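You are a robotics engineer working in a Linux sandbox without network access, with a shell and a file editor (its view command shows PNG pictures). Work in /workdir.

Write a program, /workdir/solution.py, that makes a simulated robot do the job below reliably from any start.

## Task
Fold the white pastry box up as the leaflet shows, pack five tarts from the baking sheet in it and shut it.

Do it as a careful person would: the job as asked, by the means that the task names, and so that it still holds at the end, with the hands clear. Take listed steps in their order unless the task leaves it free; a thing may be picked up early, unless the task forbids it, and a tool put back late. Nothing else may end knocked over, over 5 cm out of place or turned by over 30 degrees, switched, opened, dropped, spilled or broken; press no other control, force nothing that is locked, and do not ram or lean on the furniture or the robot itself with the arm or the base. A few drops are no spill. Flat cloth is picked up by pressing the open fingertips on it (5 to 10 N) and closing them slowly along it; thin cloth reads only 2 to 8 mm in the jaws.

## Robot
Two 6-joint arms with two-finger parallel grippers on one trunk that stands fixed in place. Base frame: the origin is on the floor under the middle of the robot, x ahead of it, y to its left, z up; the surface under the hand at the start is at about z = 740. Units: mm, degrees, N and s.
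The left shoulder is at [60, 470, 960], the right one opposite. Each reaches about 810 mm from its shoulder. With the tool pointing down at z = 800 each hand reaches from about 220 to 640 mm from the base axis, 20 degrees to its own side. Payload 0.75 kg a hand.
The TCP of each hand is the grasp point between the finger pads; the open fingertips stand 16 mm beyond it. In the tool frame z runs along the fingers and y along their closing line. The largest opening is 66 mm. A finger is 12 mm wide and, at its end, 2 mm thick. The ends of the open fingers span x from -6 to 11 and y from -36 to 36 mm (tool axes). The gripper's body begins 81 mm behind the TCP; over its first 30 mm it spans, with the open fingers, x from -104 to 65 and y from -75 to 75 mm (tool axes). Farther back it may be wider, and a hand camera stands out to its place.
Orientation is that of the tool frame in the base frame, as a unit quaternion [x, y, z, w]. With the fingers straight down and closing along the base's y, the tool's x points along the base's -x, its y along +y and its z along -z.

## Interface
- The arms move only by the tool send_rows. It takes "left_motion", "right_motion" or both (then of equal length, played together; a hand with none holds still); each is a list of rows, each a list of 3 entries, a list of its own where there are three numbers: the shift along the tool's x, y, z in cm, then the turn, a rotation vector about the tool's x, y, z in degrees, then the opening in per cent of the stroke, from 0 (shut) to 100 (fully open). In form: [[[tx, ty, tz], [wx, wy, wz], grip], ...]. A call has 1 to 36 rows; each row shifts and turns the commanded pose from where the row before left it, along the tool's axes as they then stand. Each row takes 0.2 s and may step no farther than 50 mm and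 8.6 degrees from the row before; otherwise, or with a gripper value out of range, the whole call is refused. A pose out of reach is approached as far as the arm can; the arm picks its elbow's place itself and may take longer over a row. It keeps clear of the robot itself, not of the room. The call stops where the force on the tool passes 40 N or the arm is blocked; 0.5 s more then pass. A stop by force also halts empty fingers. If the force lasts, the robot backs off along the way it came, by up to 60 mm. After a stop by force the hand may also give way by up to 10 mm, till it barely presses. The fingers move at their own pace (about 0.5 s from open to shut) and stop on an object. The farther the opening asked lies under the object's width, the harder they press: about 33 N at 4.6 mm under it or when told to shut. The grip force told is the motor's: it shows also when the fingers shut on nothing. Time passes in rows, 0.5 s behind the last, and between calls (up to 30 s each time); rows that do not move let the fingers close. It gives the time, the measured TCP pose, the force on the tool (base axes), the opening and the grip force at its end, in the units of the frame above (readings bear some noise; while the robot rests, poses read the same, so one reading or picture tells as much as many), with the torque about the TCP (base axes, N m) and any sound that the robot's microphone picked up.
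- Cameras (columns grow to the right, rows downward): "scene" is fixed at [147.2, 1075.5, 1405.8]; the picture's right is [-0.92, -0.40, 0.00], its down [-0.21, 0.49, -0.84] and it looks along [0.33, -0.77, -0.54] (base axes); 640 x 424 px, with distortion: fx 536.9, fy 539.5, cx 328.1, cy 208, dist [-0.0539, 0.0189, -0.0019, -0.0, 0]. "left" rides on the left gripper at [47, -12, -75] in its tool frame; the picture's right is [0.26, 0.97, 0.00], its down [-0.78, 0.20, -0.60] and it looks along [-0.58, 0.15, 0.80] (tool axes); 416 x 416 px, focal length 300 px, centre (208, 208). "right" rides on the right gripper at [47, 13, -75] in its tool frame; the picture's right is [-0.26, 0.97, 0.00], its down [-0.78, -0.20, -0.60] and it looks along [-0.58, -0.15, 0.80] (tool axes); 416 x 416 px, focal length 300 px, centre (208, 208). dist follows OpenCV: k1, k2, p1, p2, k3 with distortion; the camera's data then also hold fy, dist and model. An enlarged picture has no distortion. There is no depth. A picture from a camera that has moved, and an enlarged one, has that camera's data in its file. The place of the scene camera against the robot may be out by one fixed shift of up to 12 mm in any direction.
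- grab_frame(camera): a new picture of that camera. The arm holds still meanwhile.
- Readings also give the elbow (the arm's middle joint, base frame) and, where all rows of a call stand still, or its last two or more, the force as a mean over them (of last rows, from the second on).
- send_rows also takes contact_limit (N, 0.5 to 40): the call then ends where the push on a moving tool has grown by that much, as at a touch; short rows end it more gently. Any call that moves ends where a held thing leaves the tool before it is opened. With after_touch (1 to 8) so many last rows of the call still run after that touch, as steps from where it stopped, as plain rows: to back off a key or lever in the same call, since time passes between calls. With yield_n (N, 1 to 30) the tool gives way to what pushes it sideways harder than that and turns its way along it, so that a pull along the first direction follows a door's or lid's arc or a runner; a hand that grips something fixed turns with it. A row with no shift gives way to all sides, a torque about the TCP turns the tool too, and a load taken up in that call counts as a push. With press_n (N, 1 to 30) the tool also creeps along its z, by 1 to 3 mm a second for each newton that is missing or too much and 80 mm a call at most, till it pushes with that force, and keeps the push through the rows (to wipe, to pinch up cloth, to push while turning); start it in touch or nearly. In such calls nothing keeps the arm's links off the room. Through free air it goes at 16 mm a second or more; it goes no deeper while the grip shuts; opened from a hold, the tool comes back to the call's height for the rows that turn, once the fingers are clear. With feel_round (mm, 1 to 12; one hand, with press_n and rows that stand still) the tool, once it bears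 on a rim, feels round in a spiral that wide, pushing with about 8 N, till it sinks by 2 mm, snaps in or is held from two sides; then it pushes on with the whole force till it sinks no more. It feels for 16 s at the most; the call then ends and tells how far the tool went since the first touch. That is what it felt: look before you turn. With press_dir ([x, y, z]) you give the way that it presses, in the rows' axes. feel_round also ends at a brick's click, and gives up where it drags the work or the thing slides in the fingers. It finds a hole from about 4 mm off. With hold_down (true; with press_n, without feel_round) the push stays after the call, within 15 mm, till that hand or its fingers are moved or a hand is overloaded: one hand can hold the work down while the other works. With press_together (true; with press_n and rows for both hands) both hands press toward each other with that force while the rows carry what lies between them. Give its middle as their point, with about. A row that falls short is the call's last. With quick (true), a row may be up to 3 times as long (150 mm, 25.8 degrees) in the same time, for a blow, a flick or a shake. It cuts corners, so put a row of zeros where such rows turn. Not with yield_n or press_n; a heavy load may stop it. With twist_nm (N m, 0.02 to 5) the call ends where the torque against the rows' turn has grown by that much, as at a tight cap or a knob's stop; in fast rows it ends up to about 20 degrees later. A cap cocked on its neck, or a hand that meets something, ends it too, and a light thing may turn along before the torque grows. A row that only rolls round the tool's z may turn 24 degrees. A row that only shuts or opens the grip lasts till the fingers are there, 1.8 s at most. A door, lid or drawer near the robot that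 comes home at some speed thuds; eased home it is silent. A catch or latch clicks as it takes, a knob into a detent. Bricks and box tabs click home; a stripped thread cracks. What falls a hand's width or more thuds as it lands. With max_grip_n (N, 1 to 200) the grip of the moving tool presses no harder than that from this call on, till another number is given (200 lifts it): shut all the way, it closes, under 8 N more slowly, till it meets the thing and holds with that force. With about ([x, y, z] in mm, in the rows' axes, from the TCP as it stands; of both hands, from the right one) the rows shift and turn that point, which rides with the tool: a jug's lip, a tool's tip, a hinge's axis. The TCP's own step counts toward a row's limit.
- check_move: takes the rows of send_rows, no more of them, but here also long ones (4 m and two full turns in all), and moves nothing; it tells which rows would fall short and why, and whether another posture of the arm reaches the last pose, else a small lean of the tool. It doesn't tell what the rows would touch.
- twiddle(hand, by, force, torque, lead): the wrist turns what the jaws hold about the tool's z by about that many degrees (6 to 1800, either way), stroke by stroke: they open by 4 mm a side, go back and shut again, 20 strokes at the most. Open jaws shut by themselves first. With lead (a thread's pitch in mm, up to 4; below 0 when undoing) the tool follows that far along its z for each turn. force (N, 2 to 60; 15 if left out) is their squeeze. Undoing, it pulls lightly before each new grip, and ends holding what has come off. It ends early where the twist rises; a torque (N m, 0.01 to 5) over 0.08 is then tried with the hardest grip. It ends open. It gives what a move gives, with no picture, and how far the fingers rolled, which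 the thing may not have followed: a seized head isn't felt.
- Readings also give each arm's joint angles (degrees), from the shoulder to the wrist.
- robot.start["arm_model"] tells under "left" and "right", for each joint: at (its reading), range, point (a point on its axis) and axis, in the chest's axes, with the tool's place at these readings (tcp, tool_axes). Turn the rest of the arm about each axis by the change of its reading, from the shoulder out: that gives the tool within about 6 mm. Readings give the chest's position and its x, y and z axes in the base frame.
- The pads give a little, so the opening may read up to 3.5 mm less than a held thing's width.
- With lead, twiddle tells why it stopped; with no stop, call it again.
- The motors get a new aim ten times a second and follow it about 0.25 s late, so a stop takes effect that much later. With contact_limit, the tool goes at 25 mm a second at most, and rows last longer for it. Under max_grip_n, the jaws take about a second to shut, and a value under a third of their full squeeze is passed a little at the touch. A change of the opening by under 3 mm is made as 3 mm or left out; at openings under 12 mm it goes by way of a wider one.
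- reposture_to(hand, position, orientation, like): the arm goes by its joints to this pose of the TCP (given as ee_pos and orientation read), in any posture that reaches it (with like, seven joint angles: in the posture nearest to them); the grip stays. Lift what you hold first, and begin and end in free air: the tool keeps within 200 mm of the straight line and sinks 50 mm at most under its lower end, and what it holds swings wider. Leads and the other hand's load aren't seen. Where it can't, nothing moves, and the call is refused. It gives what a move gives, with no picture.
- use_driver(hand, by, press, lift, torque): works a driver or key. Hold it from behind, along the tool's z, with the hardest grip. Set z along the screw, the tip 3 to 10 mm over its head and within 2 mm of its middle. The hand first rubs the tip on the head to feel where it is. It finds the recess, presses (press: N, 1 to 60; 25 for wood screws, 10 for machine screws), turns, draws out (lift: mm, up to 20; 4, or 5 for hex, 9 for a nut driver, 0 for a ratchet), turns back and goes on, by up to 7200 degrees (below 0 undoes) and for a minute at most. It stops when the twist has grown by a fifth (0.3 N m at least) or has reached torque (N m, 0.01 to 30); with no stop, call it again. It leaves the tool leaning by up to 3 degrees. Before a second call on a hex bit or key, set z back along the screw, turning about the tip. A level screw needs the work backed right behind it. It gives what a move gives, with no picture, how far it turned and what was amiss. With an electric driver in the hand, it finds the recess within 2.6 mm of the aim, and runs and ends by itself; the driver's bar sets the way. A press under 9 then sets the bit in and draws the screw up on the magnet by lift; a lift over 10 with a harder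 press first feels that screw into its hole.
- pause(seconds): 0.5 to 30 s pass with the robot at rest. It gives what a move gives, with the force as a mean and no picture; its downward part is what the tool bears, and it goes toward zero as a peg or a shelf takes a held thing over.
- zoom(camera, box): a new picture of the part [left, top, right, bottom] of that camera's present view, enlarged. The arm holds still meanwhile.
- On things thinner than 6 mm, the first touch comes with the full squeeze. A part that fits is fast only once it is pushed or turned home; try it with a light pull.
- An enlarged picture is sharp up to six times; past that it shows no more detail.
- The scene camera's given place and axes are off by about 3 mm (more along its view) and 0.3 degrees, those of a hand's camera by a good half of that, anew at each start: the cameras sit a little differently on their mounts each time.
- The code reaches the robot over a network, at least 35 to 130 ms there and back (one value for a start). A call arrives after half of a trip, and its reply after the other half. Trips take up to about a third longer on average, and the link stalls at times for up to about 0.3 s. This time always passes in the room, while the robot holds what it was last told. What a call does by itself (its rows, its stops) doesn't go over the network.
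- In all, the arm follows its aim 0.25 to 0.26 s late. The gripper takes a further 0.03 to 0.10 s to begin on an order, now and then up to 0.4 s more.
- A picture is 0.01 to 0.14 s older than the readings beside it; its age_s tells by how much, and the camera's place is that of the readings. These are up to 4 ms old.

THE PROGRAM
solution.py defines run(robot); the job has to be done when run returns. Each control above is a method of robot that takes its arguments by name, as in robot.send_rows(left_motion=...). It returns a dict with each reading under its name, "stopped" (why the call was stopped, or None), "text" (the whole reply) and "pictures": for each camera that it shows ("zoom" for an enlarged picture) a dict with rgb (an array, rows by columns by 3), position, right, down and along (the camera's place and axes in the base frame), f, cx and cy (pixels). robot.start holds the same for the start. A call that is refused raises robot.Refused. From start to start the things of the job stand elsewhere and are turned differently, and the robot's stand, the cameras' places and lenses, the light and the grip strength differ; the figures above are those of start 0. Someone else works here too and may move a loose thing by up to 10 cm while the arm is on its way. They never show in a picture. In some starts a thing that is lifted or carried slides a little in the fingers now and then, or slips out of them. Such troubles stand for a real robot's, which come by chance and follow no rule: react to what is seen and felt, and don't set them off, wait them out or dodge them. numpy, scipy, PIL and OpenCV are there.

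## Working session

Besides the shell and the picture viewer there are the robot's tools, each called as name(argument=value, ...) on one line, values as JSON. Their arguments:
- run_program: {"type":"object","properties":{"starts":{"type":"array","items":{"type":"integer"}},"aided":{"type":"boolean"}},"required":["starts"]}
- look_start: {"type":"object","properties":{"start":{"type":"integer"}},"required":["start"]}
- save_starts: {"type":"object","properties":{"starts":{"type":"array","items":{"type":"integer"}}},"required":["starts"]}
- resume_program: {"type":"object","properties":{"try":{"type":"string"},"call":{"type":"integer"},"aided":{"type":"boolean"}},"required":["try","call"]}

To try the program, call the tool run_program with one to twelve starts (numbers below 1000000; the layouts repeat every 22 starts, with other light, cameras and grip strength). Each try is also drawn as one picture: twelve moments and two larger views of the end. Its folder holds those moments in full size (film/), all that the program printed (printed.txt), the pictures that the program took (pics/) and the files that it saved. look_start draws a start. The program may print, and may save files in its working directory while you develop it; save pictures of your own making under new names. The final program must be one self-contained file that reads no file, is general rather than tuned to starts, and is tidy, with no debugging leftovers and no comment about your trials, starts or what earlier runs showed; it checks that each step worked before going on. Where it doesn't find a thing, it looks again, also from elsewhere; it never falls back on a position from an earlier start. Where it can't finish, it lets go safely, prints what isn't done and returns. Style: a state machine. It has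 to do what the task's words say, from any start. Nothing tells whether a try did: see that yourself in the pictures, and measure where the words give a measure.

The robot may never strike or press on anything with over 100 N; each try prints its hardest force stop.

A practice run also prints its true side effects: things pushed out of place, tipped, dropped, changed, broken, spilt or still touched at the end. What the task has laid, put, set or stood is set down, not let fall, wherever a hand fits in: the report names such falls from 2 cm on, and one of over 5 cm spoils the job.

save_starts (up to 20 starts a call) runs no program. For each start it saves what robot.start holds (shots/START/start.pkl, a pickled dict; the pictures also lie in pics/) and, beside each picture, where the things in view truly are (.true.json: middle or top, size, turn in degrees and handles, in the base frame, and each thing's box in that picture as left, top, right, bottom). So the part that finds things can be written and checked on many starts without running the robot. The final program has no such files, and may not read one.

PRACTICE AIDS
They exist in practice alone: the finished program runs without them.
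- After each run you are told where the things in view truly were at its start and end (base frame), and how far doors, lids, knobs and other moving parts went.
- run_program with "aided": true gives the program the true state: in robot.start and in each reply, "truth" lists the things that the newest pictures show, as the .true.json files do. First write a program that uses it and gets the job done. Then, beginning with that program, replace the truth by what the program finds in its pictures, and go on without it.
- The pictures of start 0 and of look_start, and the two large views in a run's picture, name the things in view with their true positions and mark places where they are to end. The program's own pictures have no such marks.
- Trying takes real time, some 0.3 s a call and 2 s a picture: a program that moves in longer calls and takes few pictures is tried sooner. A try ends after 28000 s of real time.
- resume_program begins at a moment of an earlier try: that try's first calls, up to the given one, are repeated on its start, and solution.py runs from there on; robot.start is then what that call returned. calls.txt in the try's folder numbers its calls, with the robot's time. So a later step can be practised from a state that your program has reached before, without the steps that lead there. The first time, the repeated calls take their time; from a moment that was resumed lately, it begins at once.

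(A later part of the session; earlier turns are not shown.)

View /workdir/dev/m0.png

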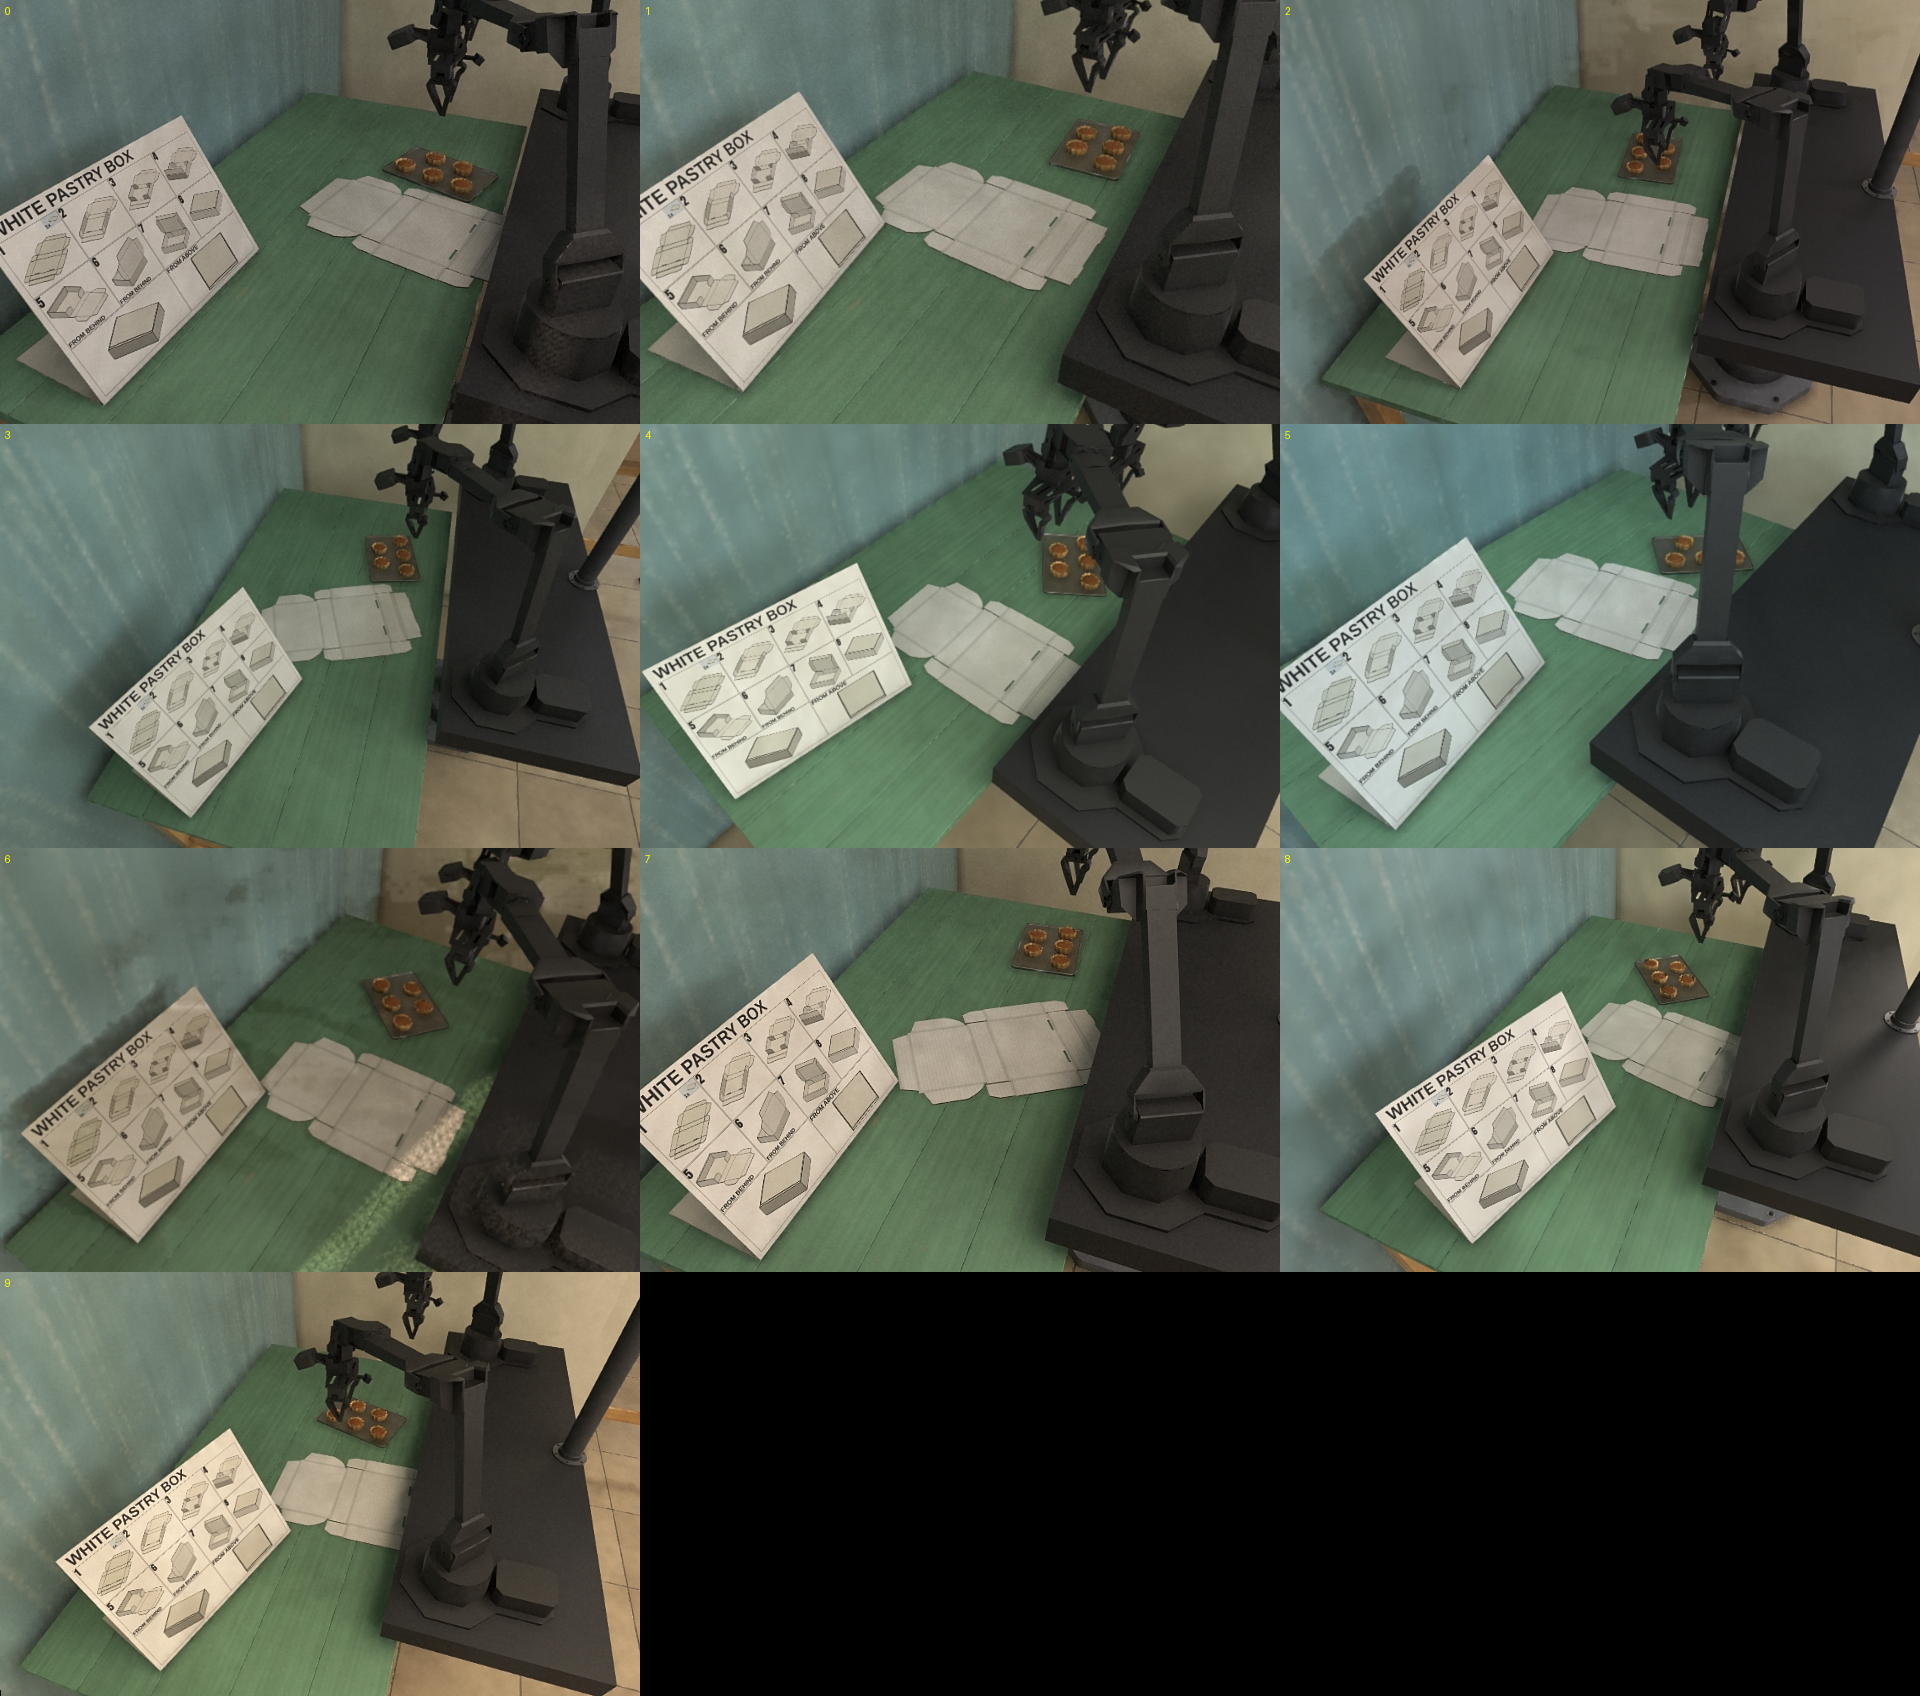

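View /workdir/dev/m1.png

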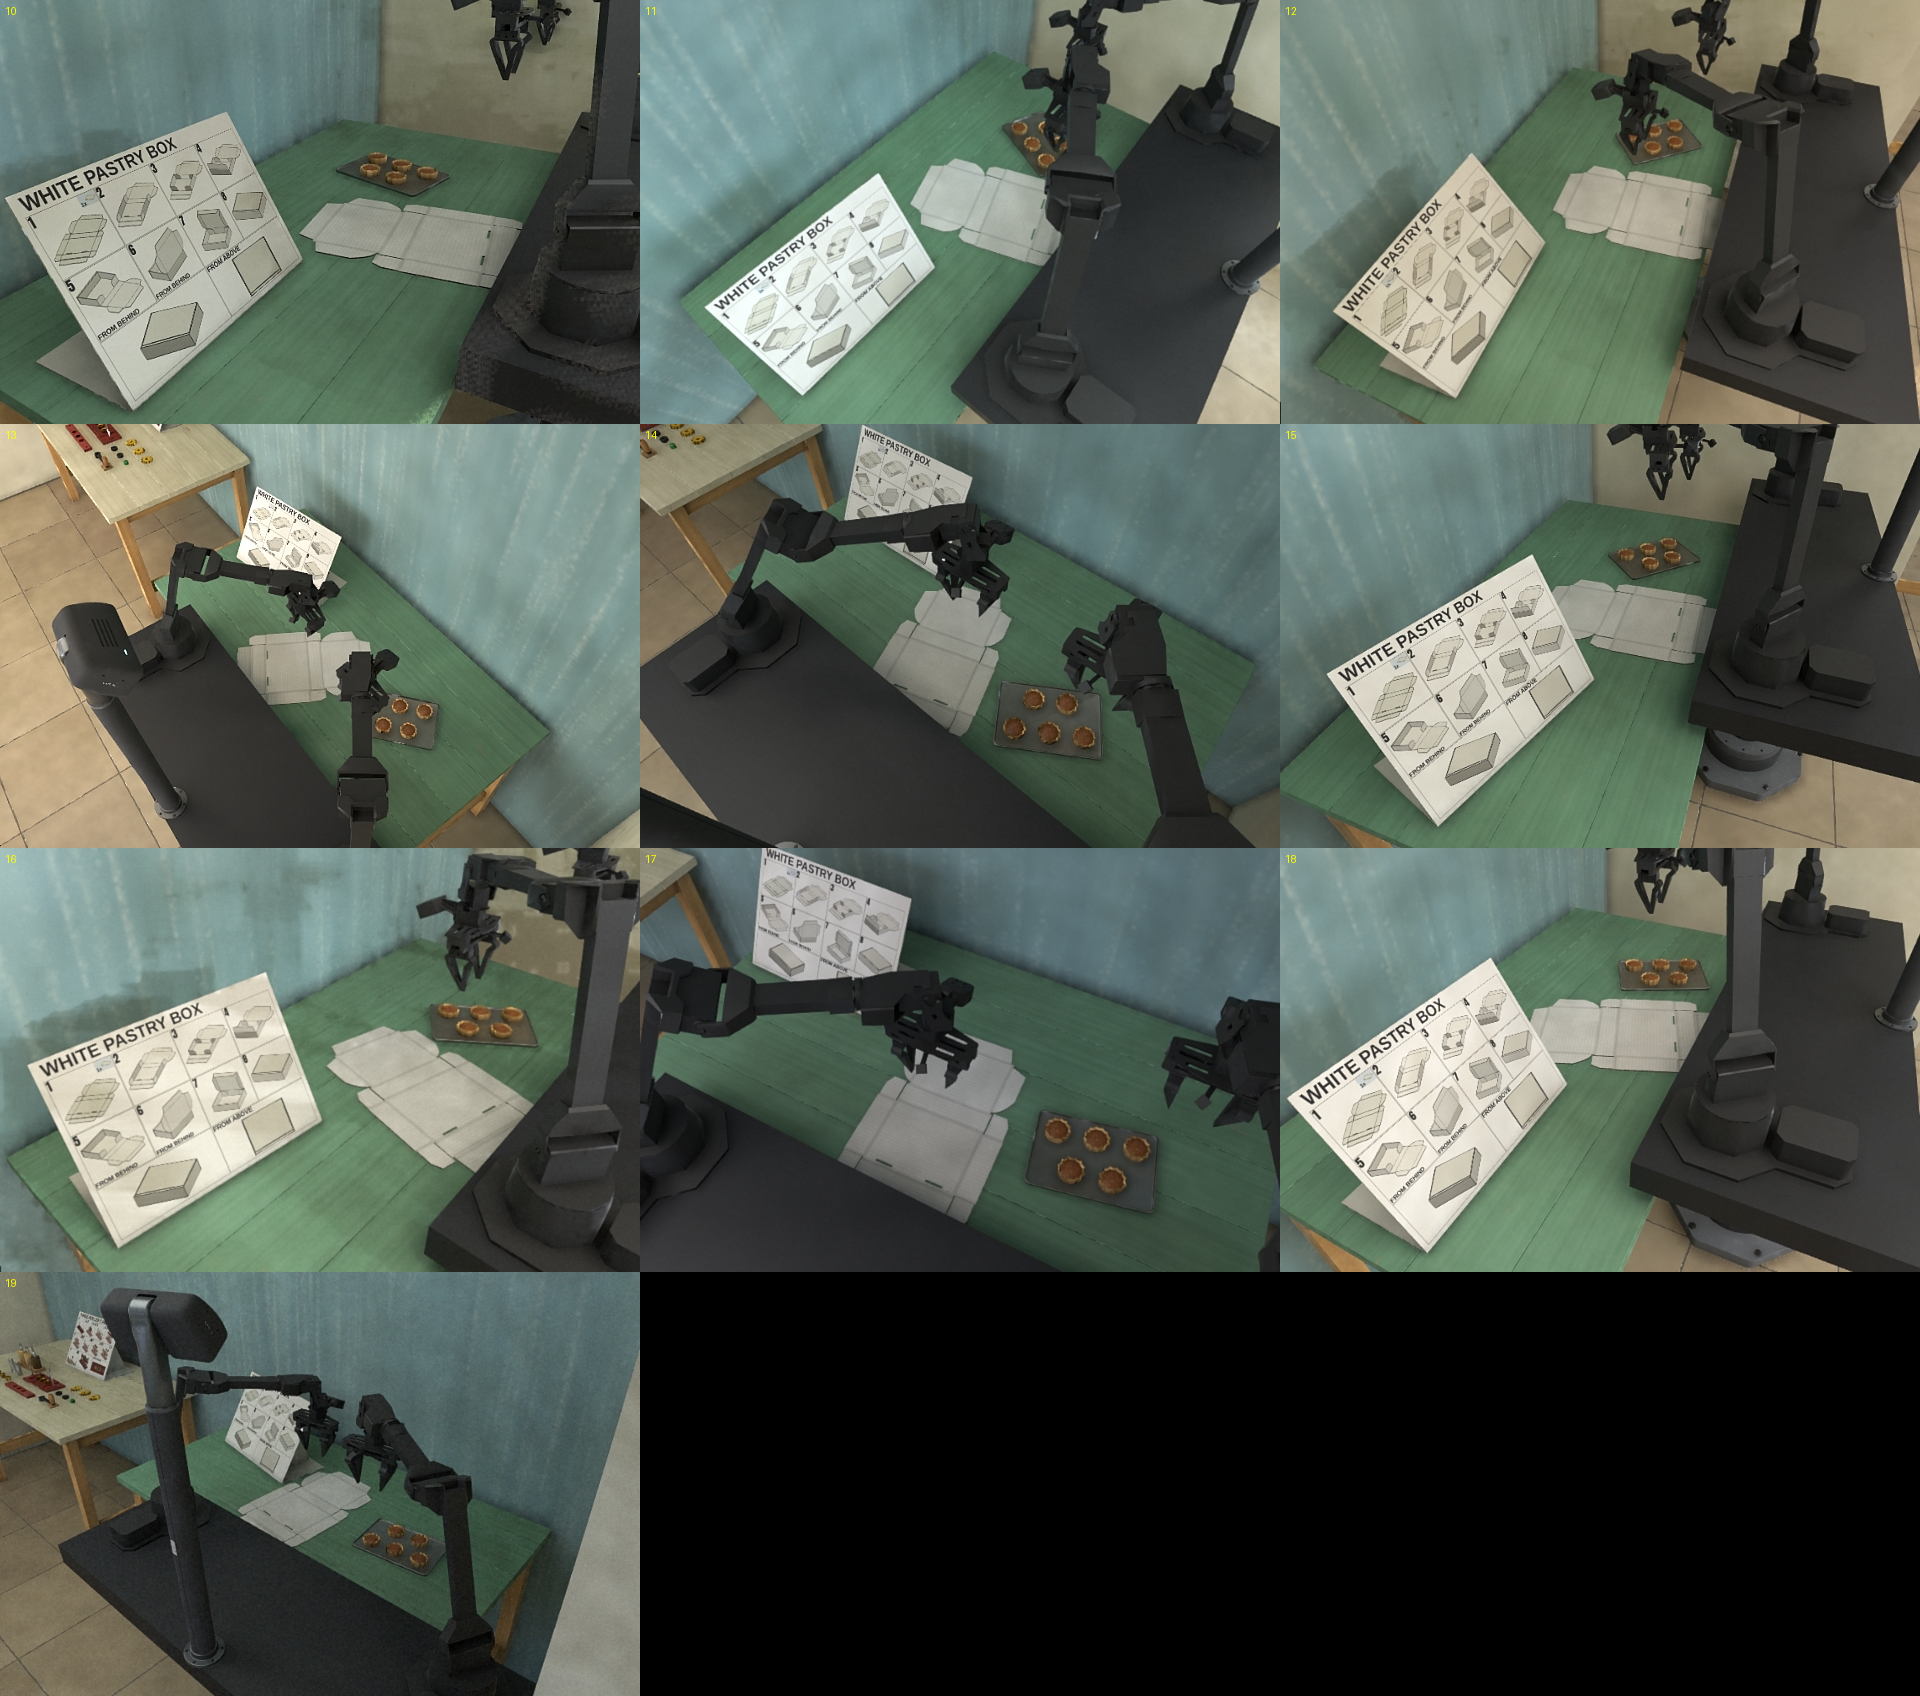

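```bash
cd /workdir; cat > solution.py <<'EOF'
import numpy as np, pickle
def run(robot):
    for y in range(130,400,55):
        for x in range(0,280,90):
            r=robot.zoom(camera='scene',box=[x,y,x+106,y+70])
EOF
```

```text
(no output)
```

run_program(starts=[5], aided=true)

```text
start 5: the program ran to its end; ended at 1 s after 20 calls; force stops 0; side effects: none; picture: runs/003_start5/film.png
truly, at the start (base frame, mm): white pastry box middle [396.0, 208.0, 741.0], turned -77.0 degrees; tart middle [370.0, -147.0, 753.0], turned -7.0 degrees; white pastry box inside top [398.0, 208.0, 743.0], turned -77.0 degrees; tart middle [286.0, -117.0, 753.0], turned -47.0 degrees; tart middle [428.0, -92.0, 753.0], turned 73.0 degrees; tart middle [402.0, -7.0, 753.0], turned 113.0 degrees; tart middle [344.0, -62.0, 753.0], turned 33.0 degrees; white pastry box front wall middle [302.0, 186.0, 741.0], turned to -0.0 degrees (shut 90.0, open 0.0); white pastry box wall top middle [277.0, 180.0, 741.0], turned to -0.0 degrees (shut 90.0, open 0.0); white pastry box right front ear middle [327.0, 67.0, 741.0], turned to -0.0 degrees (shut 90.0, open 0.0); white pastry box inner wall middle [252.0, 174.0, 741.0], turned to 0.0 degrees (shut 90.0, open 0.0); white pastry box right side middle [424.0, 89.0, 741.0], turned to 0.0 degrees (shut 90.0, open 0.0); baking sheet middle [371.0, -91.0, 744.0], turned -47.0 degrees; white pastry box left front ear middle [271.0, 303.0, 741.0], turned to -0.0 degrees (shut 90.0, open 0.0); white pastry box back wall middle [490.0, 230.0, 741.0], turned to -0.0 degrees (shut 90.0, open 0.0); white pastry box right back ear middle [517.0, 112.0, 741.0], turned to 0.0 degrees (shut 90.0, open 0.0)
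truly, at the end (base frame, mm): white pastry box middle [396.0, 208.0, 741.0], turned -77.0 degrees; tart middle [370.0, -147.0, 753.0], turned -7.0 degrees; white pastry box inside top [398.0, 208.0, 743.0], turned -77.0 degrees; tart middle [286.0, -117.0, 753.0], turned -47.0 degrees; tart middle [428.0, -92.0, 753.0], turned 73.0 degrees; tart middle [402.0, -7.0, 753.0], turned 113.0 degrees; tart middle [344.0, -62.0, 753.0], turned 33.0 degrees; white pastry box front wall middle [302.0, 186.0, 741.0], turned to -0.0 degrees (shut 90.0, open 0.0); white pastry box wall top middle [277.0, 180.0, 741.0], turned to -0.0 degrees (shut 90.0, open 0.0); white pastry box right front ear middle [327.0, 67.0, 741.0], turned to -0.0 degrees (shut 90.0, open 0.0); white pastry box inner wall middle [252.0, 174.0, 741.0], turned to 0.0 degrees (shut 90.0, open 0.0); white pastry box right side middle [424.0, 89.0, 741.0], turned to 0.0 degrees (shut 90.0, open 0.0); baking sheet middle [371.0, -91.0, 744.0], turned -47.0 degrees; white pastry box left front ear middle [271.0, 303.0, 741.0], turned to -0.0 degrees (shut 90.0, open 0.0); white pastry box back wall middle [490.0, 230.0, 741.0], turned to -0.0 degrees (shut 90.0, open 0.0); white pastry box right back ear middle [517.0, 112.0, 741.0], turned to 0.0 degrees (shut 90.0, open 0.0)
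truly, parts that move: white pastry box front wall turns from 90 (shut) to 0 (open) degrees: -0 at the start, -0 to -0 on the way, -0 at the end; white pastry box wall top turns from 90 (shut) to 0 (open) degrees: -0 at the start, -0 to -0 on the way, -0 at the end; white pastry box right front ear turns from 90 (shut) to 0 (open) degrees: -0 at the start, -0 to -0 on the way, -0 at the end; white pastry box inner wall turns from 90 (shut) to 0 (open) degrees: 0 at the start, 0 to 0 on the way, 0 at the end; white pastry box right side turns from 90 (shut) to 0 (open) degrees: 0 at the start, 0 to 0 on the way, 0 at the end; white pastry box left front ear turns from 90 (shut) to 0 (open) degrees: -0 at the start, -0 to -0 on the way, -0 at the end; white pastry box back wall turns from 90 (shut) to 0 (open) degrees: -0 at the start, -0 to -0 on the way, -0 at the end; white pastry box right back ear turns from 90 (shut) to 0 (open) degrees: 0 at the start, 0 to 0 on the way, 0 at the end
```

```bash
cd /workdir; cat > dev/stitch.py <<'EOF'
import json, numpy as np, cv2, glob
F=537*6
W=np.zeros((424*6,640*3,3),np.uint8)
s=json.load(open('runs/003_start5/pics/000_scene.json'))
F=s['f']*6;CX=s['cx']*6;CY=s['cy']*6
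for f in sorted(glob.glob('runs/003_start5/pics/*zoom.json')):
    j=json.load(open(f)); im=cv2.imread(f[:-4]+'png')
    k=F/j['f']
    M=np.array([[k,0,CX-k*j['cx']+60],[0,k,CY-k*j['cy']]])
    w=cv2.warpAffine(im,M,(W.shape[1],W.shape[0]))
    m=cv2.warpAffine(np.ones(im.shape[:2],np.uint8)*255,M,(W.shape[1],W.shape[0]))>250
    W[m]=w[m]
src=np.float32([[-30,244],[186,112],[265,240],[115,405]])*6+[60,0]
H=cv2.getPerspectiveTransform(np.float32(src),np.float32([[0,0],[1800,0],[1800,1300],[0,1300]]))
cv2.imwrite('dev/leaf.png',cv2.warpPerspective(W,H,(1800,1300)))
EOF
python3 dev/stitch.py
```

```text
(no output)
```

View /workdir/dev/leaf.png

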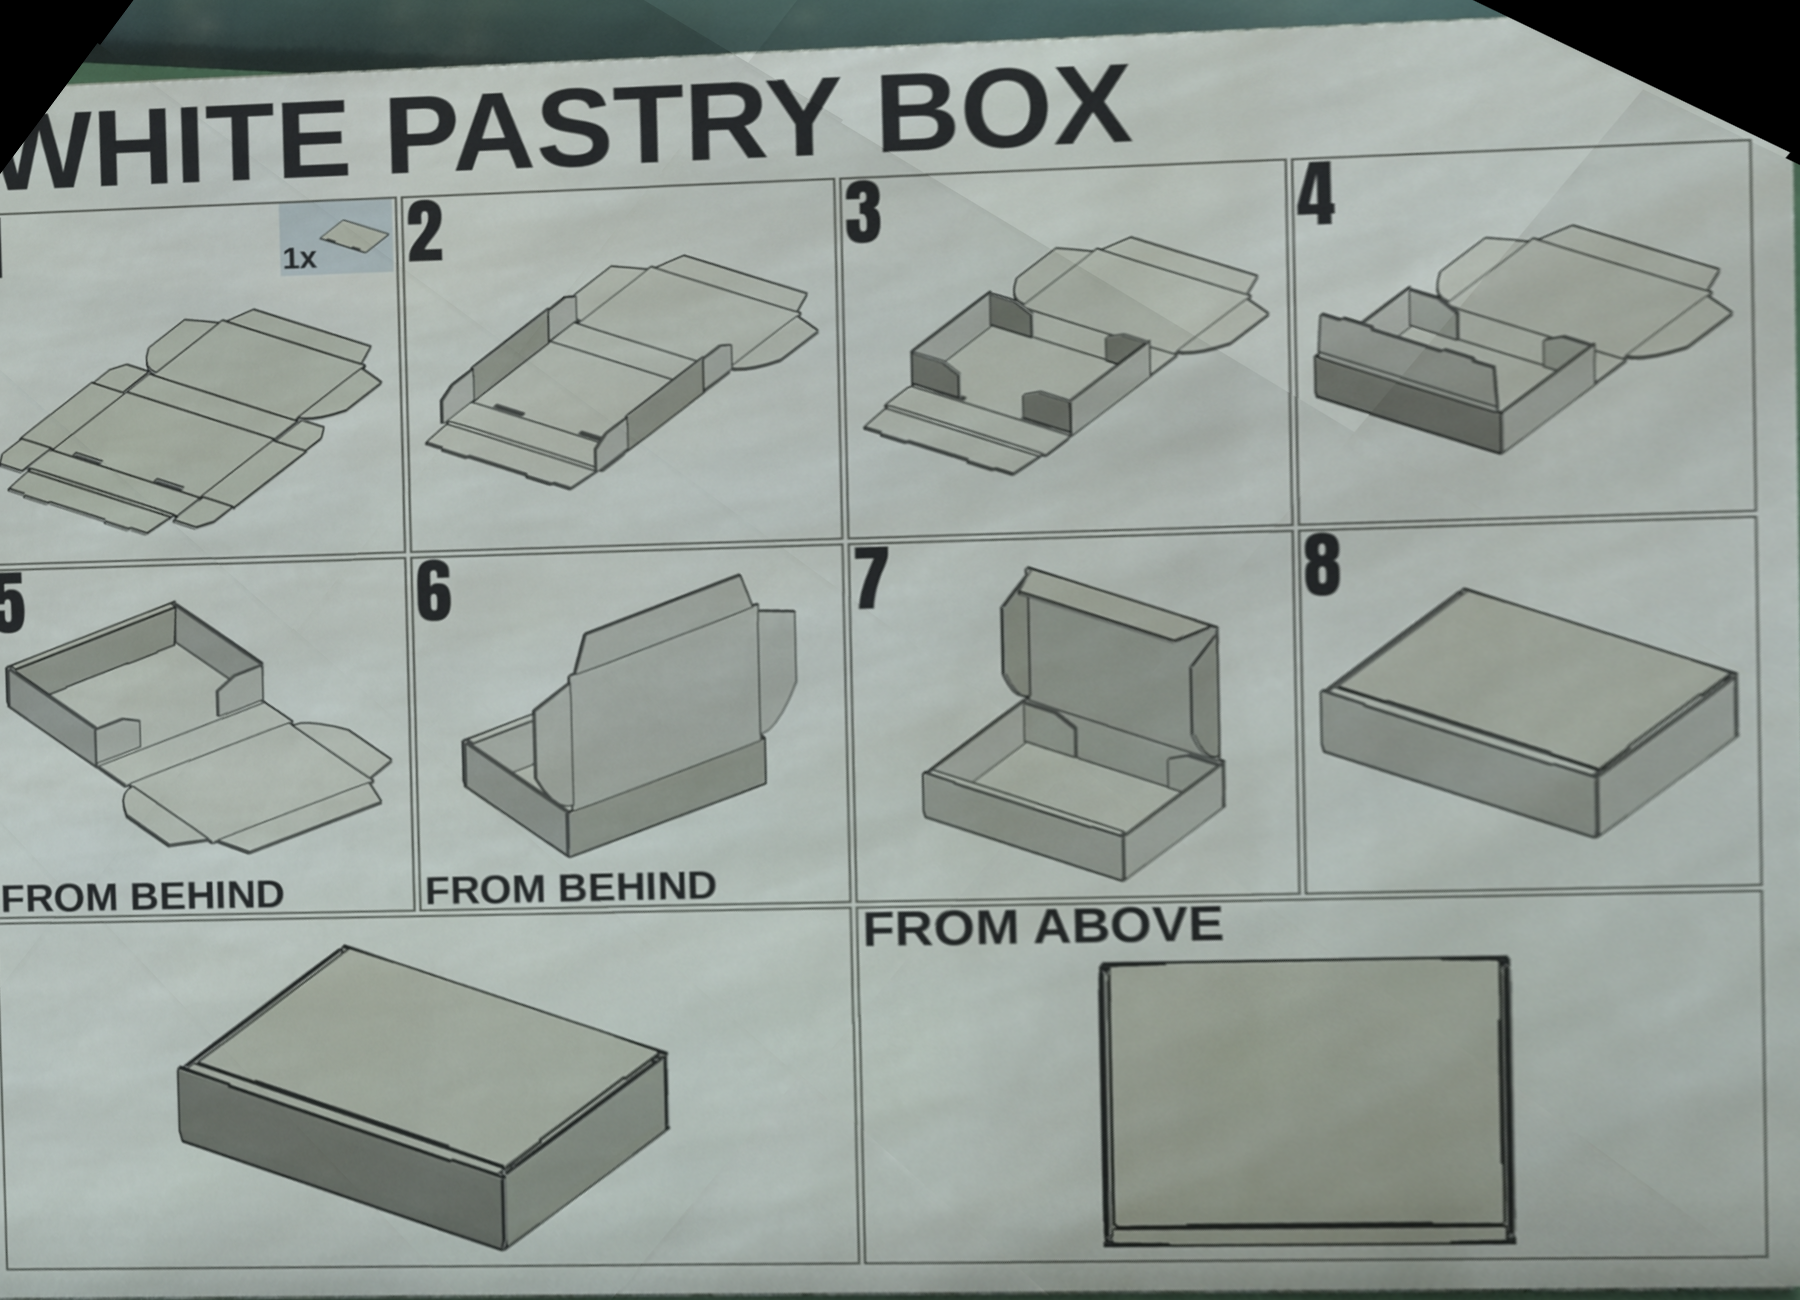

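```bash
cd /workdir
cat > dev/geo.py <<'EOF'
import json, numpy as np, collections
D=collections.defaultdict(list)
for i in range(20):
    t={}
    for c in ['scene','left','right']:
        for th in json.load(open(f'shots/{i}/pics/000_{c}.true.json'))['things']: t[th['name']]=th
    b=t['white pastry box']; c=np.array(b['centre'][:2])
    bw=np.array(t['white pastry box back wall']['centre'][:2])-c
    a=np.radians(b['yaw']+90)
    R=np.array([[np.cos(a),np.sin(a)],[-np.sin(a),np.cos(a)]])
    for n,th in t.items():
        if 'pivot' in th:
            D[n[17:]].append(np.r_[R@(np.array(th['centre'][:2])-c),R@(np.array(th['pivot'][:2])-c),R@np.array(th['axis'][:2]),th['shut_open'], R@(np.array(th['handles'][0][:2])-c) if 'handles' in th else [0,0]])
    if 'baking sheet' in t: print(i,t['baking sheet'])
np.set_printoptions(precision=1,suppress=True,linewidth=200)
for n,v in D.items(): print(f'{n:18s}',len(v),np.mean(v,0))
EOF
python3 dev/geo.py; pip list 2>/dev/null | head -40
```

```text
1 {'name': 'baking sheet', 'centre': [352.0, -94.0, 744.0], 'size': [170.0, 250.0, 8.0], 'yaw': 3.0, 'tilt': 0, 'foot_top_z': [740.0, 748.0], 'box': [55, 0, 323, 162]}
3 {'name': 'baking sheet', 'centre': [384.0, -69.0, 744.0], 'size': [170.0, 250.0, 8.0], 'yaw': 16.0, 'tilt': 0, 'foot_top_z': [740.0, 748.0], 'box': [167, 0, 416, 179]}
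4 {'name': 'baking sheet', 'centre': [410.0, -52.0, 744.0], 'size': [170.0, 250.0, 8.0], 'yaw': 36.0, 'tilt': 0, 'foot_top_z': [740.0, 748.0], 'box': [112, 0, 382, 204]}
5 {'name': 'baking sheet', 'centre': [371.0, -91.0, 744.0], 'size': [170.0, 250.0, 8.0], 'yaw': -47.0, 'tilt': 0, 'foot_top_z': [740.0, 748.0], 'box': [141, 0, 405, 184]}
6 {'name': 'baking sheet', 'centre': [487.0, -43.0, 744.0], 'size': [170.0, 250.0, 8.0], 'yaw': -133.0, 'tilt': 0, 'foot_top_z': [740.0, 748.0], 'box': [177, 15, 406, 240]}
7 {'name': 'baking sheet', 'centre': [379.0, -269.0, 744.0], 'size': [170.0, 250.0, 8.0], 'yaw': 5.0, 'tilt': 0, 'foot_top_z': [740.0, 748.0], 'box': [161, 0, 416, 150]}
8 {'name': 'baking sheet', 'centre': [439.0, -101.0, 744.0], 'size': [170.0, 250.0, 8.0], 'yaw': -143.0, 'tilt': 0, 'foot_top_z': [740.0, 748.0], 'box': [127, 60, 307, 243]}
11 {'name': 'baking sheet', 'centre': [434.0, -163.0, 744.0], 'size': [170.0, 250.0, 8.0], 'yaw': -115.0, 'tilt': 0, 'foot_top_z': [740.0, 748.0], 'box': [191, 0, 402, 190]}
14 {'name': 'baking sheet', 'centre': [379.0, -186.0, 744.0], 'size': [170.0, 250.0, 8.0], 'yaw': 32.0, 'tilt': 0, 'foot_top_z': [740.0, 748.0], 'box': [162, 0, 416, 170]}
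15 {'name': 'baking sheet', 'centre': [413.0, -35.0, 744.0], 'size': [170.0, 250.0, 8.0], 'yaw': 136.0, 'tilt': 0, 'foot_top_z': [740.0, 748.0], 'box': [131, 0, 388, 203]}
18 {'name': 'baking sheet', 'centre': [382.0, -120.0, 744.0], 'size': [170.0, 250.0, 8.0], 'yaw': 117.0, 'tilt': 0, 'foot_top_z': [740.0, 748.0], 'box': [202, 0, 416, 127]}
back wall          20 [96.9  0.1 74.1 -0.  -0.  -1.  90.   0.   0.   0. ]
right side         20 [  -0.2 -121.6   -0.1  -98.9   -1.     0.    90.     0.     0.     0. ]
right back ear     18 [  96.  -121.4   70.7 -122.3   -0.    -1.    90.     0.   115.  -117.3]
front wall         19 [-96.8   0.2 -74.    0.2  -0.    1.   90.    0.    0.    0. ]
wall top           15 [-122.5    0.  -119.1    0.1   -0.     1.    90.     0.     0.     0. ]
right front ear    17 [ -99.3 -121.3  -70.7 -122.1   -0.     1.    90.     0.  -121.5 -117.1]
left side          13 [  0.2 121.7   0.2  98.9   1.    0.   90.    0.    0.    0. ]
lid                9 [188.6  -0.6 119.3  -0.5  -0.   -1.   90.    0.    0.    0. ]
left back ear      6 [ 96.2 121.4  71.1 122.    0.   -1.   90.    0.  115.4 111.9]
inner wall         11 [-148.     0.3 -126.     0.2    0.     1.    90.     0.  -162.3    0.2]
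left front ear     7 [ -99.6  121.5  -71.   122.3   -0.     1.    90.     0.  -121.8  112.1]
right lid wing     10 [ 190.8 -112.3  188.   -95.2   -1.     0.    90.     0.   201.2 -124.3]
lid flap           1 [275.1  -1.6 257.1  -2.   -0.   -1.   90.    0.  286.1  -2. ]
left lid wing      3 [191.6 110.7 189.   93.8   1.   -0.   90.    0.  201.8 122.6]
```

```bash
cd /workdir; cat > solution.py <<'EOF'
import numpy as np, pickle, time, os
from scipy.spatial.transform import Rotation as Ro
def show(tag,r,h='left'):
    print(tag,r['clock'],r[h+'_ee_pos'],np.round(Ro.from_quat(r[h+'_orientation']).as_euler('xyz',degrees=True),1),r[h+'_wrist_force'],r[h+'_finger_gap'],r['stopped'],list(r['pictures']),len(r.get('truth',[])))
def run(robot):
    print(os.getcwd(),os.listdir('.'))
    r=robot.start; show('start',r)
    Z=[[0,0,0],[0,0,0],100]
    r=robot.send_rows(left_motion=[Z]); show('zero',r); print(r['text']); print(r.keys())
    for k in range(3):
        r=robot.send_rows(left_motion=[Z]); show('zero',r)
    r=robot.send_rows(left_motion=[[[0,0,2],[0,0,0],100]]*5); show('down100',r)
    for k in range(2):
        r=robot.send_rows(left_motion=[Z]); show('zero',r)
    for k in range(4):
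        r=robot.send_rows(left_motion=[[[0,0,-.2],[0,0,0],100]]); show('up2',r)
    for k in range(6):
        r=robot.send_rows(left_motion=[[[0,.2,0],[0,0,0],100]]); show('y2',r)
    for k in range(6):
        r=robot.send_rows(left_motion=[[[.2,0,0],[0,0,0],100]]); show('x2',r)
    r=robot.grab_frame(camera='left'); print(r.keys(), r['text'])
    r=robot.send_rows(left_motion=[[[0,0,0],[0,0,0],0]]*4); show('shut',r)
    r=robot.grab_frame(camera='left')
    r=robot.zoom(camera='scene',box=[300,130,520,300])
    r=robot.check_move(left_motion=[[[-60,0,0],[0,0,0],0]]); print(r)
    r=robot.pause(seconds=0.5); print(r['text'])
EOF
```

```text
(no output)
```

run_program(starts=[1], aided=true)

```text
start 1: the program ran to its end; ended at 21 s after 29 calls; force stops 0; side effects: none; picture: runs/004_start1/film.png
truly, at the start (base frame, mm): white pastry box middle [402.0, 285.0, 741.0], turned -93.0 degrees; tart middle [316.0, -176.0, 753.0], turned 3.0 degrees; white pastry box inside top [404.0, 285.0, 743.0], turned -93.0 degrees; tart middle [312.0, -96.0, 753.0], turned 83.0 degrees; tart middle [394.0, -132.0, 753.0], turned 43.0 degrees; tart middle [308.0, -16.0, 753.0], turned 163.0 degrees; tart middle [390.0, -52.0, 753.0], turned 123.0 degrees; baking sheet middle [352.0, -94.0, 744.0], turned 3.0 degrees; white pastry box right front ear middle [297.0, 169.0, 741.0], turned to -0.0 degrees (shut 90.0, open 0.0); white pastry box right side middle [396.0, 164.0, 741.0], turned to 0.0 degrees (shut 90.0, open 0.0); white pastry box front wall middle [306.0, 290.0, 741.0], turned to -0.0 degrees (shut 90.0, open 0.0); white pastry box wall top middle [280.0, 291.0, 741.0], turned to -0.0 degrees (shut 90.0, open 0.0); white pastry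 box inner wall middle [254.0, 293.0, 741.0], turned to 0.0 degrees (shut 90.0, open 0.0); white pastry box right back ear middle [492.0, 159.0, 741.0], turned to 0.0 degrees (shut 90.0, open 0.0); white pastry box back wall middle [499.0, 281.0, 741.0], turned to -0.0 degrees (shut 90.0, open 0.0); white pastry box left front ear middle [309.0, 412.0, 741.0], turned to -0.0 degrees (shut 90.0, open 0.0)
truly, at the end (base frame, mm): white pastry box middle [402.0, 285.0, 741.0], turned -93.0 degrees; tart middle [316.0, -176.0, 753.0], turned 3.0 degrees; white pastry box inside top [404.0, 285.0, 743.0], turned -93.0 degrees; tart middle [312.0, -96.0, 753.0], turned 83.0 degrees; tart middle [394.0, -132.0, 753.0], turned 43.0 degrees; tart middle [308.0, -16.0, 753.0], turned 163.0 degrees; tart middle [390.0, -52.0, 753.0], turned 123.0 degrees; white pastry box right front ear middle [297.0, 169.0, 741.0], turned to -0.0 degrees (shut 90.0, open 0.0); white pastry box right side middle [396.0, 164.0, 741.0], turned to 0.0 degrees (shut 90.0, open 0.0); white pastry box front wall middle [306.0, 290.0, 741.0], turned to -0.0 degrees (shut 90.0, open 0.0); white pastry box wall top middle [280.0, 291.0, 741.0], turned to -0.0 degrees (shut 90.0, open 0.0); white pastry box inner wall middle [254.0, 293.0, 741.0], turned to 0.0 degrees (shut 90.0, open 0.0); white pastry box right back ear middle [492.0, 159.0, 741.0], turned to 0.0 degrees (shut 90.0, open 0.0); baking sheet middle [352.0, -94.0, 744.0], turned 3.0 degrees; white pastry box back wall middle [499.0, 281.0, 741.0], turned to -0.0 degrees (shut 90.0, open 0.0); white pastry box left front ear middle [309.0, 412.0, 741.0], turned to -0.0 degrees (shut 90.0, open 0.0)
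truly, parts that move: white pastry box right front ear turns from 90 (shut) to 0 (open) degrees: -0 at the start, -0 to -0 on the way, -0 at the end; white pastry box right side turns from 90 (shut) to 0 (open) degrees: 0 at the start, 0 to 0 on the way, 0 at the end; white pastry box front wall turns from 90 (shut) to 0 (open) degrees: -0 at the start, -0 to -0 on the way, -0 at the end; white pastry box wall top turns from 90 (shut) to 0 (open) degrees: -0 at the start, -0 to -0 on the way, -0 at the end; white pastry box inner wall turns from 90 (shut) to 0 (open) degrees: 0 at the start, 0 to 0 on the way, 0 at the end; white pastry box right back ear turns from 90 (shut) to 0 (open) degrees: 0 at the start, 0 to 0 on the way, 0 at the end; white pastry box back wall turns from 90 (shut) to 0 (open) degrees: -0 at the start, -0 to -0 on the way, -0 at the end; white pastry box left front ear turns from 90 (shut) to 0 (open) degrees: -0 at the start, -0 to -0 on the way, -0 at the end
 'moves': 'turns', 'axis': [0.05, 1.0, 0.0], 'pivot': [326.0, 167.0, 741.0], 'now': -0.0, 'shut_open': [90.0, 0.0]}, {'name': 'white pastry box right side', 'centre': [396.0, 164.0, 741.0], 'moves': 'turns', 'axis': [-1.0, 0.05, 0.0], 'pivot': [397.0, 187.0, 741.0], 'now': 0.0, 'shut_open': [90.0, 0.0]}, {'name': 'white pastry box front wall', 'centre': [306.0, 290.0, 741.0], 'moves': 'turns', 'axis': [0.05, 1.0, 0.0], 'pivot': [328.0, 289.0, 741.0], 'now': -0.0, 'shut_open': [90.0, 0.0]}, {'name': 'white pastry box wall top', 'centre': [280.0, 291.0, 741.0], 'moves': 'turns', 'axis': [0.05, 1.0, 0.0], 'pivot': [283.0, 291.0, 741.0], 'now': -0.0, 'shut_open': [90.0, 0.0]}, {'name': 'white pastry box inner wall', 'centre': [254.0, 293.0, 741.0], 'handles': [[240.0, 293.0, 741.0]], 'moves':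 'turns', 'axis': [0.05, 1.0, 0.0], 'pivot': [276.0, 291.0, 741.0], 'now': 0.0, 'shut_open': [90.0, 0.0]}, {'name': 'white pastry box right back ear', 'centre': [492.0, 159.0, 741.0], 'handles': [[512.0, 163.0, 741.0]], 'moves': 'turns', 'axis': [-0.05, -1.0, 0.0], 'pivot': [467.0, 160.0, 741.0], 'now': 0.0, 'shut_open': [90.0, 0.0]}, {'name': 'baking sheet', 'centre': [352.0, -94.0, 744.0], 'size': [170.0, 250.0, 8.0], 'yaw': 3.0, 'tilt': 0, 'foot_top_z': [740.0, 748.0]}, {'name': 'white pastry box back wall', 'centre': [499.0, 281.0, 741.0], 'moves': 'turns', 'axis': [-0.05, -1.0, 0.0], 'pivot': [476.0, 282.0, 741.0], 'now': -0.0, 'shut_open': [90.0, 0.0]}, {'name': 'white pastry box left front ear', 'centre': [309.0, 412.0, 741.0], 'handles': [[286.0, 403.0, 741.0]], 'moves': 'turns', 'axis': [0.05, 1.0, 0.0], 'pivot': [338.0, 411.0, 741.0], 'now': -0.0, 'shut_open': [90.0, 0.0]}], 'pictures': {}}
clock: 21.2
left_ee_pos: [304.9, 169.5, 931.3]
left_orientation: [0.002, 1.0, 0.011, -0.007]
left_wrist_force: [5.1, -5.6, -0.5]
left_mean force: [5.51, -6.35, -1.1]
left_ft_torque: [-0.01, 0.07, -0.01]
left_finger_gap: 0.0
left_grip_force: 26.3
left_joint angles: [50.9, 10.8, 0.0, 101.3, -0.1, 69.4, 50.7]
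left_elbow: [131.8, 381.1, 1244.1]
right_ee_pos: [344.1, -79.3, 1018.4]
right_orientation: [-0.002, 1.0, -0.007, -0.004]
right_wrist_force: [-1.4, -0.7, -0.1]
right_mean force: [-1.18, -1.02, -0.66]
right_ft_torque: [0.04, -0.05, 0.02]
right_finger_gap: 66.0
right_grip_force: 0.0
right_joint angles: [54.0, 26.4, 0.0, 60.6, 0.0, 94.0, 53.8]
right_elbow: [170.1, -319.0, 1202.1]
chest position: [-0.3, -0.1, 959.9]
chest axes: [[1.0, 0.0, 0.0], [0.0, 1.0, 0.0], [0.0, 0.0, 1.0]]
```

```bash
cd /workdir; cut -c1-330 runs/004_start1/printed.txt | grep -v '^\(right_\|chest\|left_\)' | head -50; ls runs/004_start1 runs/004_start1/pics; cat runs/004_start1/calls.txt | head -12
```

```text
/workdir/runs/004_start1 ['.link', 'solution.py', 'printed.txt', 'pics']
start 0.0 [316.4, 157.7, 1026.6] [179.4  -0.5 179.8] [0.2, -0.7, 0.5] 66.0 None ['scene', 'right', 'left'] 16
zero 0.8 [316.3, 157.7, 1026.7] [179.4  -0.5 179.8] [-1.5, 1.6, -0.5] 66.0 None [] 16
clock: 0.8
left joints allow a turn about the tool's z of: [220.0, -120.0]
dict_keys(['stopped', 'text', 'clock', 'left_ee_pos', 'left_orientation', 'left_wrist_force', 'left_mean force', 'left_ft_torque', 'left_finger_gap', 'left_grip_force', 'left_joint angles', 'left_elbow', 'right_ee_pos', 'right_orientation', 'right_wrist_force', 'right_mean force', 'right_ft_torque', 'right_finger_gap', 'right_gr
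zero 1.5 [316.3, 157.7, 1026.7] [179.4  -0.5 179.8] [-0.8, 0.5, -0.7] 66.0 None [] 16
zero 2.3 [316.3, 157.7, 1026.7] [179.4  -0.5 179.8] [-0.5, 1.1, -1.3] 66.0 None [] 16
zero 3.0 [316.3, 157.7, 1026.7] [179.4  -0.5 179.8] [-0.4, 1.0, -0.7] 66.0 None [] 16
down100 4.6 [315.9, 158.7, 934.2] [179.8  -0.2 179.8] [1.1, -1.3, 3.9] 66.0 None [] 16
zero 5.3 [315.9, 158.7, 933.8] [179.9  -0.2 179.8] [0.1, -0.9, 4.4] 66.0 None [] 16
zero 6.1 [315.8, 158.6, 933.7] [179.8  -0.2 179.8] [0.5, -1.7, 3.5] 66.0 None [] 16
up2 6.8 [315.6, 158.8, 933.6] [179.8  -0.2 179.8] [-1.2, 0.9, 1.7] 66.0 None [] 16
up2 7.6 [315.5, 159.5, 933.3] [179.7  -0.3 179.8] [-1.2, 1.0, 0.3] 66.0 None [] 16
up2 8.3 [314.8, 160.0, 933.4] [179.5  -0.5 179.8] [-3.2, 5.3, -1.0] 66.0 None [] 16
up2 9.1 [314.6, 160.4, 934.3] [179.3  -0.7 179.8] [-4.2, 6.1, -1.6] 66.0 None [] 16
y2 9.8 [315.5, 160.4, 934.7] [179.4  -0.6 179.8] [-2.9, 2.2, -1.8] 66.0 None [] 16
y2 10.6 [316.2, 161.2, 934.8] [179.4  -0.6 179.8] [2.9, -5.0, -0.4] 66.0 None [] 16
y2 11.3 [315.7, 161.8, 934.0] [179.3  -0.7 179.8] [6.0, -5.4, 0.1] 66.0 None [] 16
y2 12.1 [315.7, 164.3, 932.1] [179.   -0.9 179.8] [7.1, -7.6, -0.6] 66.0 None [] 16
y2 12.8 [316.2, 167.3, 931.0] [178.9  -1.1 179.8] [7.3, -9.6, -0.8] 66.0 None [] 16
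y2 13.6 [316.2, 169.1, 931.0] [178.9  -1.1 179.8] [7.1, -8.7, -0.5] 66.0 None [] 16
x2 14.4 [315.3, 170.5, 931.1] [178.9  -1.1 179.8] [7.1, -8.3, 0.3] 66.0 None [] 16
x2 15.1 [313.0, 170.8, 930.3] [178.9  -1.1 179.8] [7.7, -8.3, 0.3] 66.0 None [] 16
x2 15.9 [311.4, 171.1, 929.6] [178.9  -1.1 179.8] [8.0, -8.3, -0.2] 66.0 None [] 16
x2 16.6 [308.9, 170.8, 930.2] [178.9  -1.1 179.8] [7.6, -8.8, 0.5] 66.0 None [] 16
x2 17.4 [307.9, 170.1, 930.4] [178.9  -1.  179.8] [7.6, -8.8, -0.6] 66.0 None [] 16
x2 18.2 [306.0, 169.8, 931.1] [178.9  -1.  179.7] [8.0, -8.6, 0.0] 66.0 None [] 16
dict_keys(['stopped', 'text', 'taken', 'truth', 'pictures']) taken
shut 20.0 [305.0, 169.4, 931.3] [178.7  -0.8 179.8] [5.1, -6.7, -0.7] 0.0 None [] 16
{'stopped': None, 'text': 'left hand would fall short: row 1 (row 1: the arm is stretched; short by 347.0 mm and 0.0 degrees; no clear posture reaches the last pose from here)', 'left hand would fall short': 'row 1 (row 1: the arm is stretched; short by 347.0 mm and 0.0 degrees; no clear posture reaches the last pose from here)'
clock: 21.2
runs/004_start1:
calls.txt
film
film.png
pics
printed.txt
solution.py

runs/004_start1/pics:
000_left.json
000_left.png
000_right.json
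000_right.png
000_scene.json
000_scene.png
027_left.json
027_left.png
029_left.json
029_left.png
030_zoom.json
030_zoom.png
1 0.8 s send_rows
2 1.5 s send_rows
3 2.3 s send_rows
4 3.0 s send_rows
5 4.6 s send_rows
6 5.3 s send_rows
7 6.1 s send_rows
8 6.8 s send_rows
9 7.6 s send_rows
10 8.3 s send_rows
11 9.1 s send_rows
12 9.8 s send_rows
```

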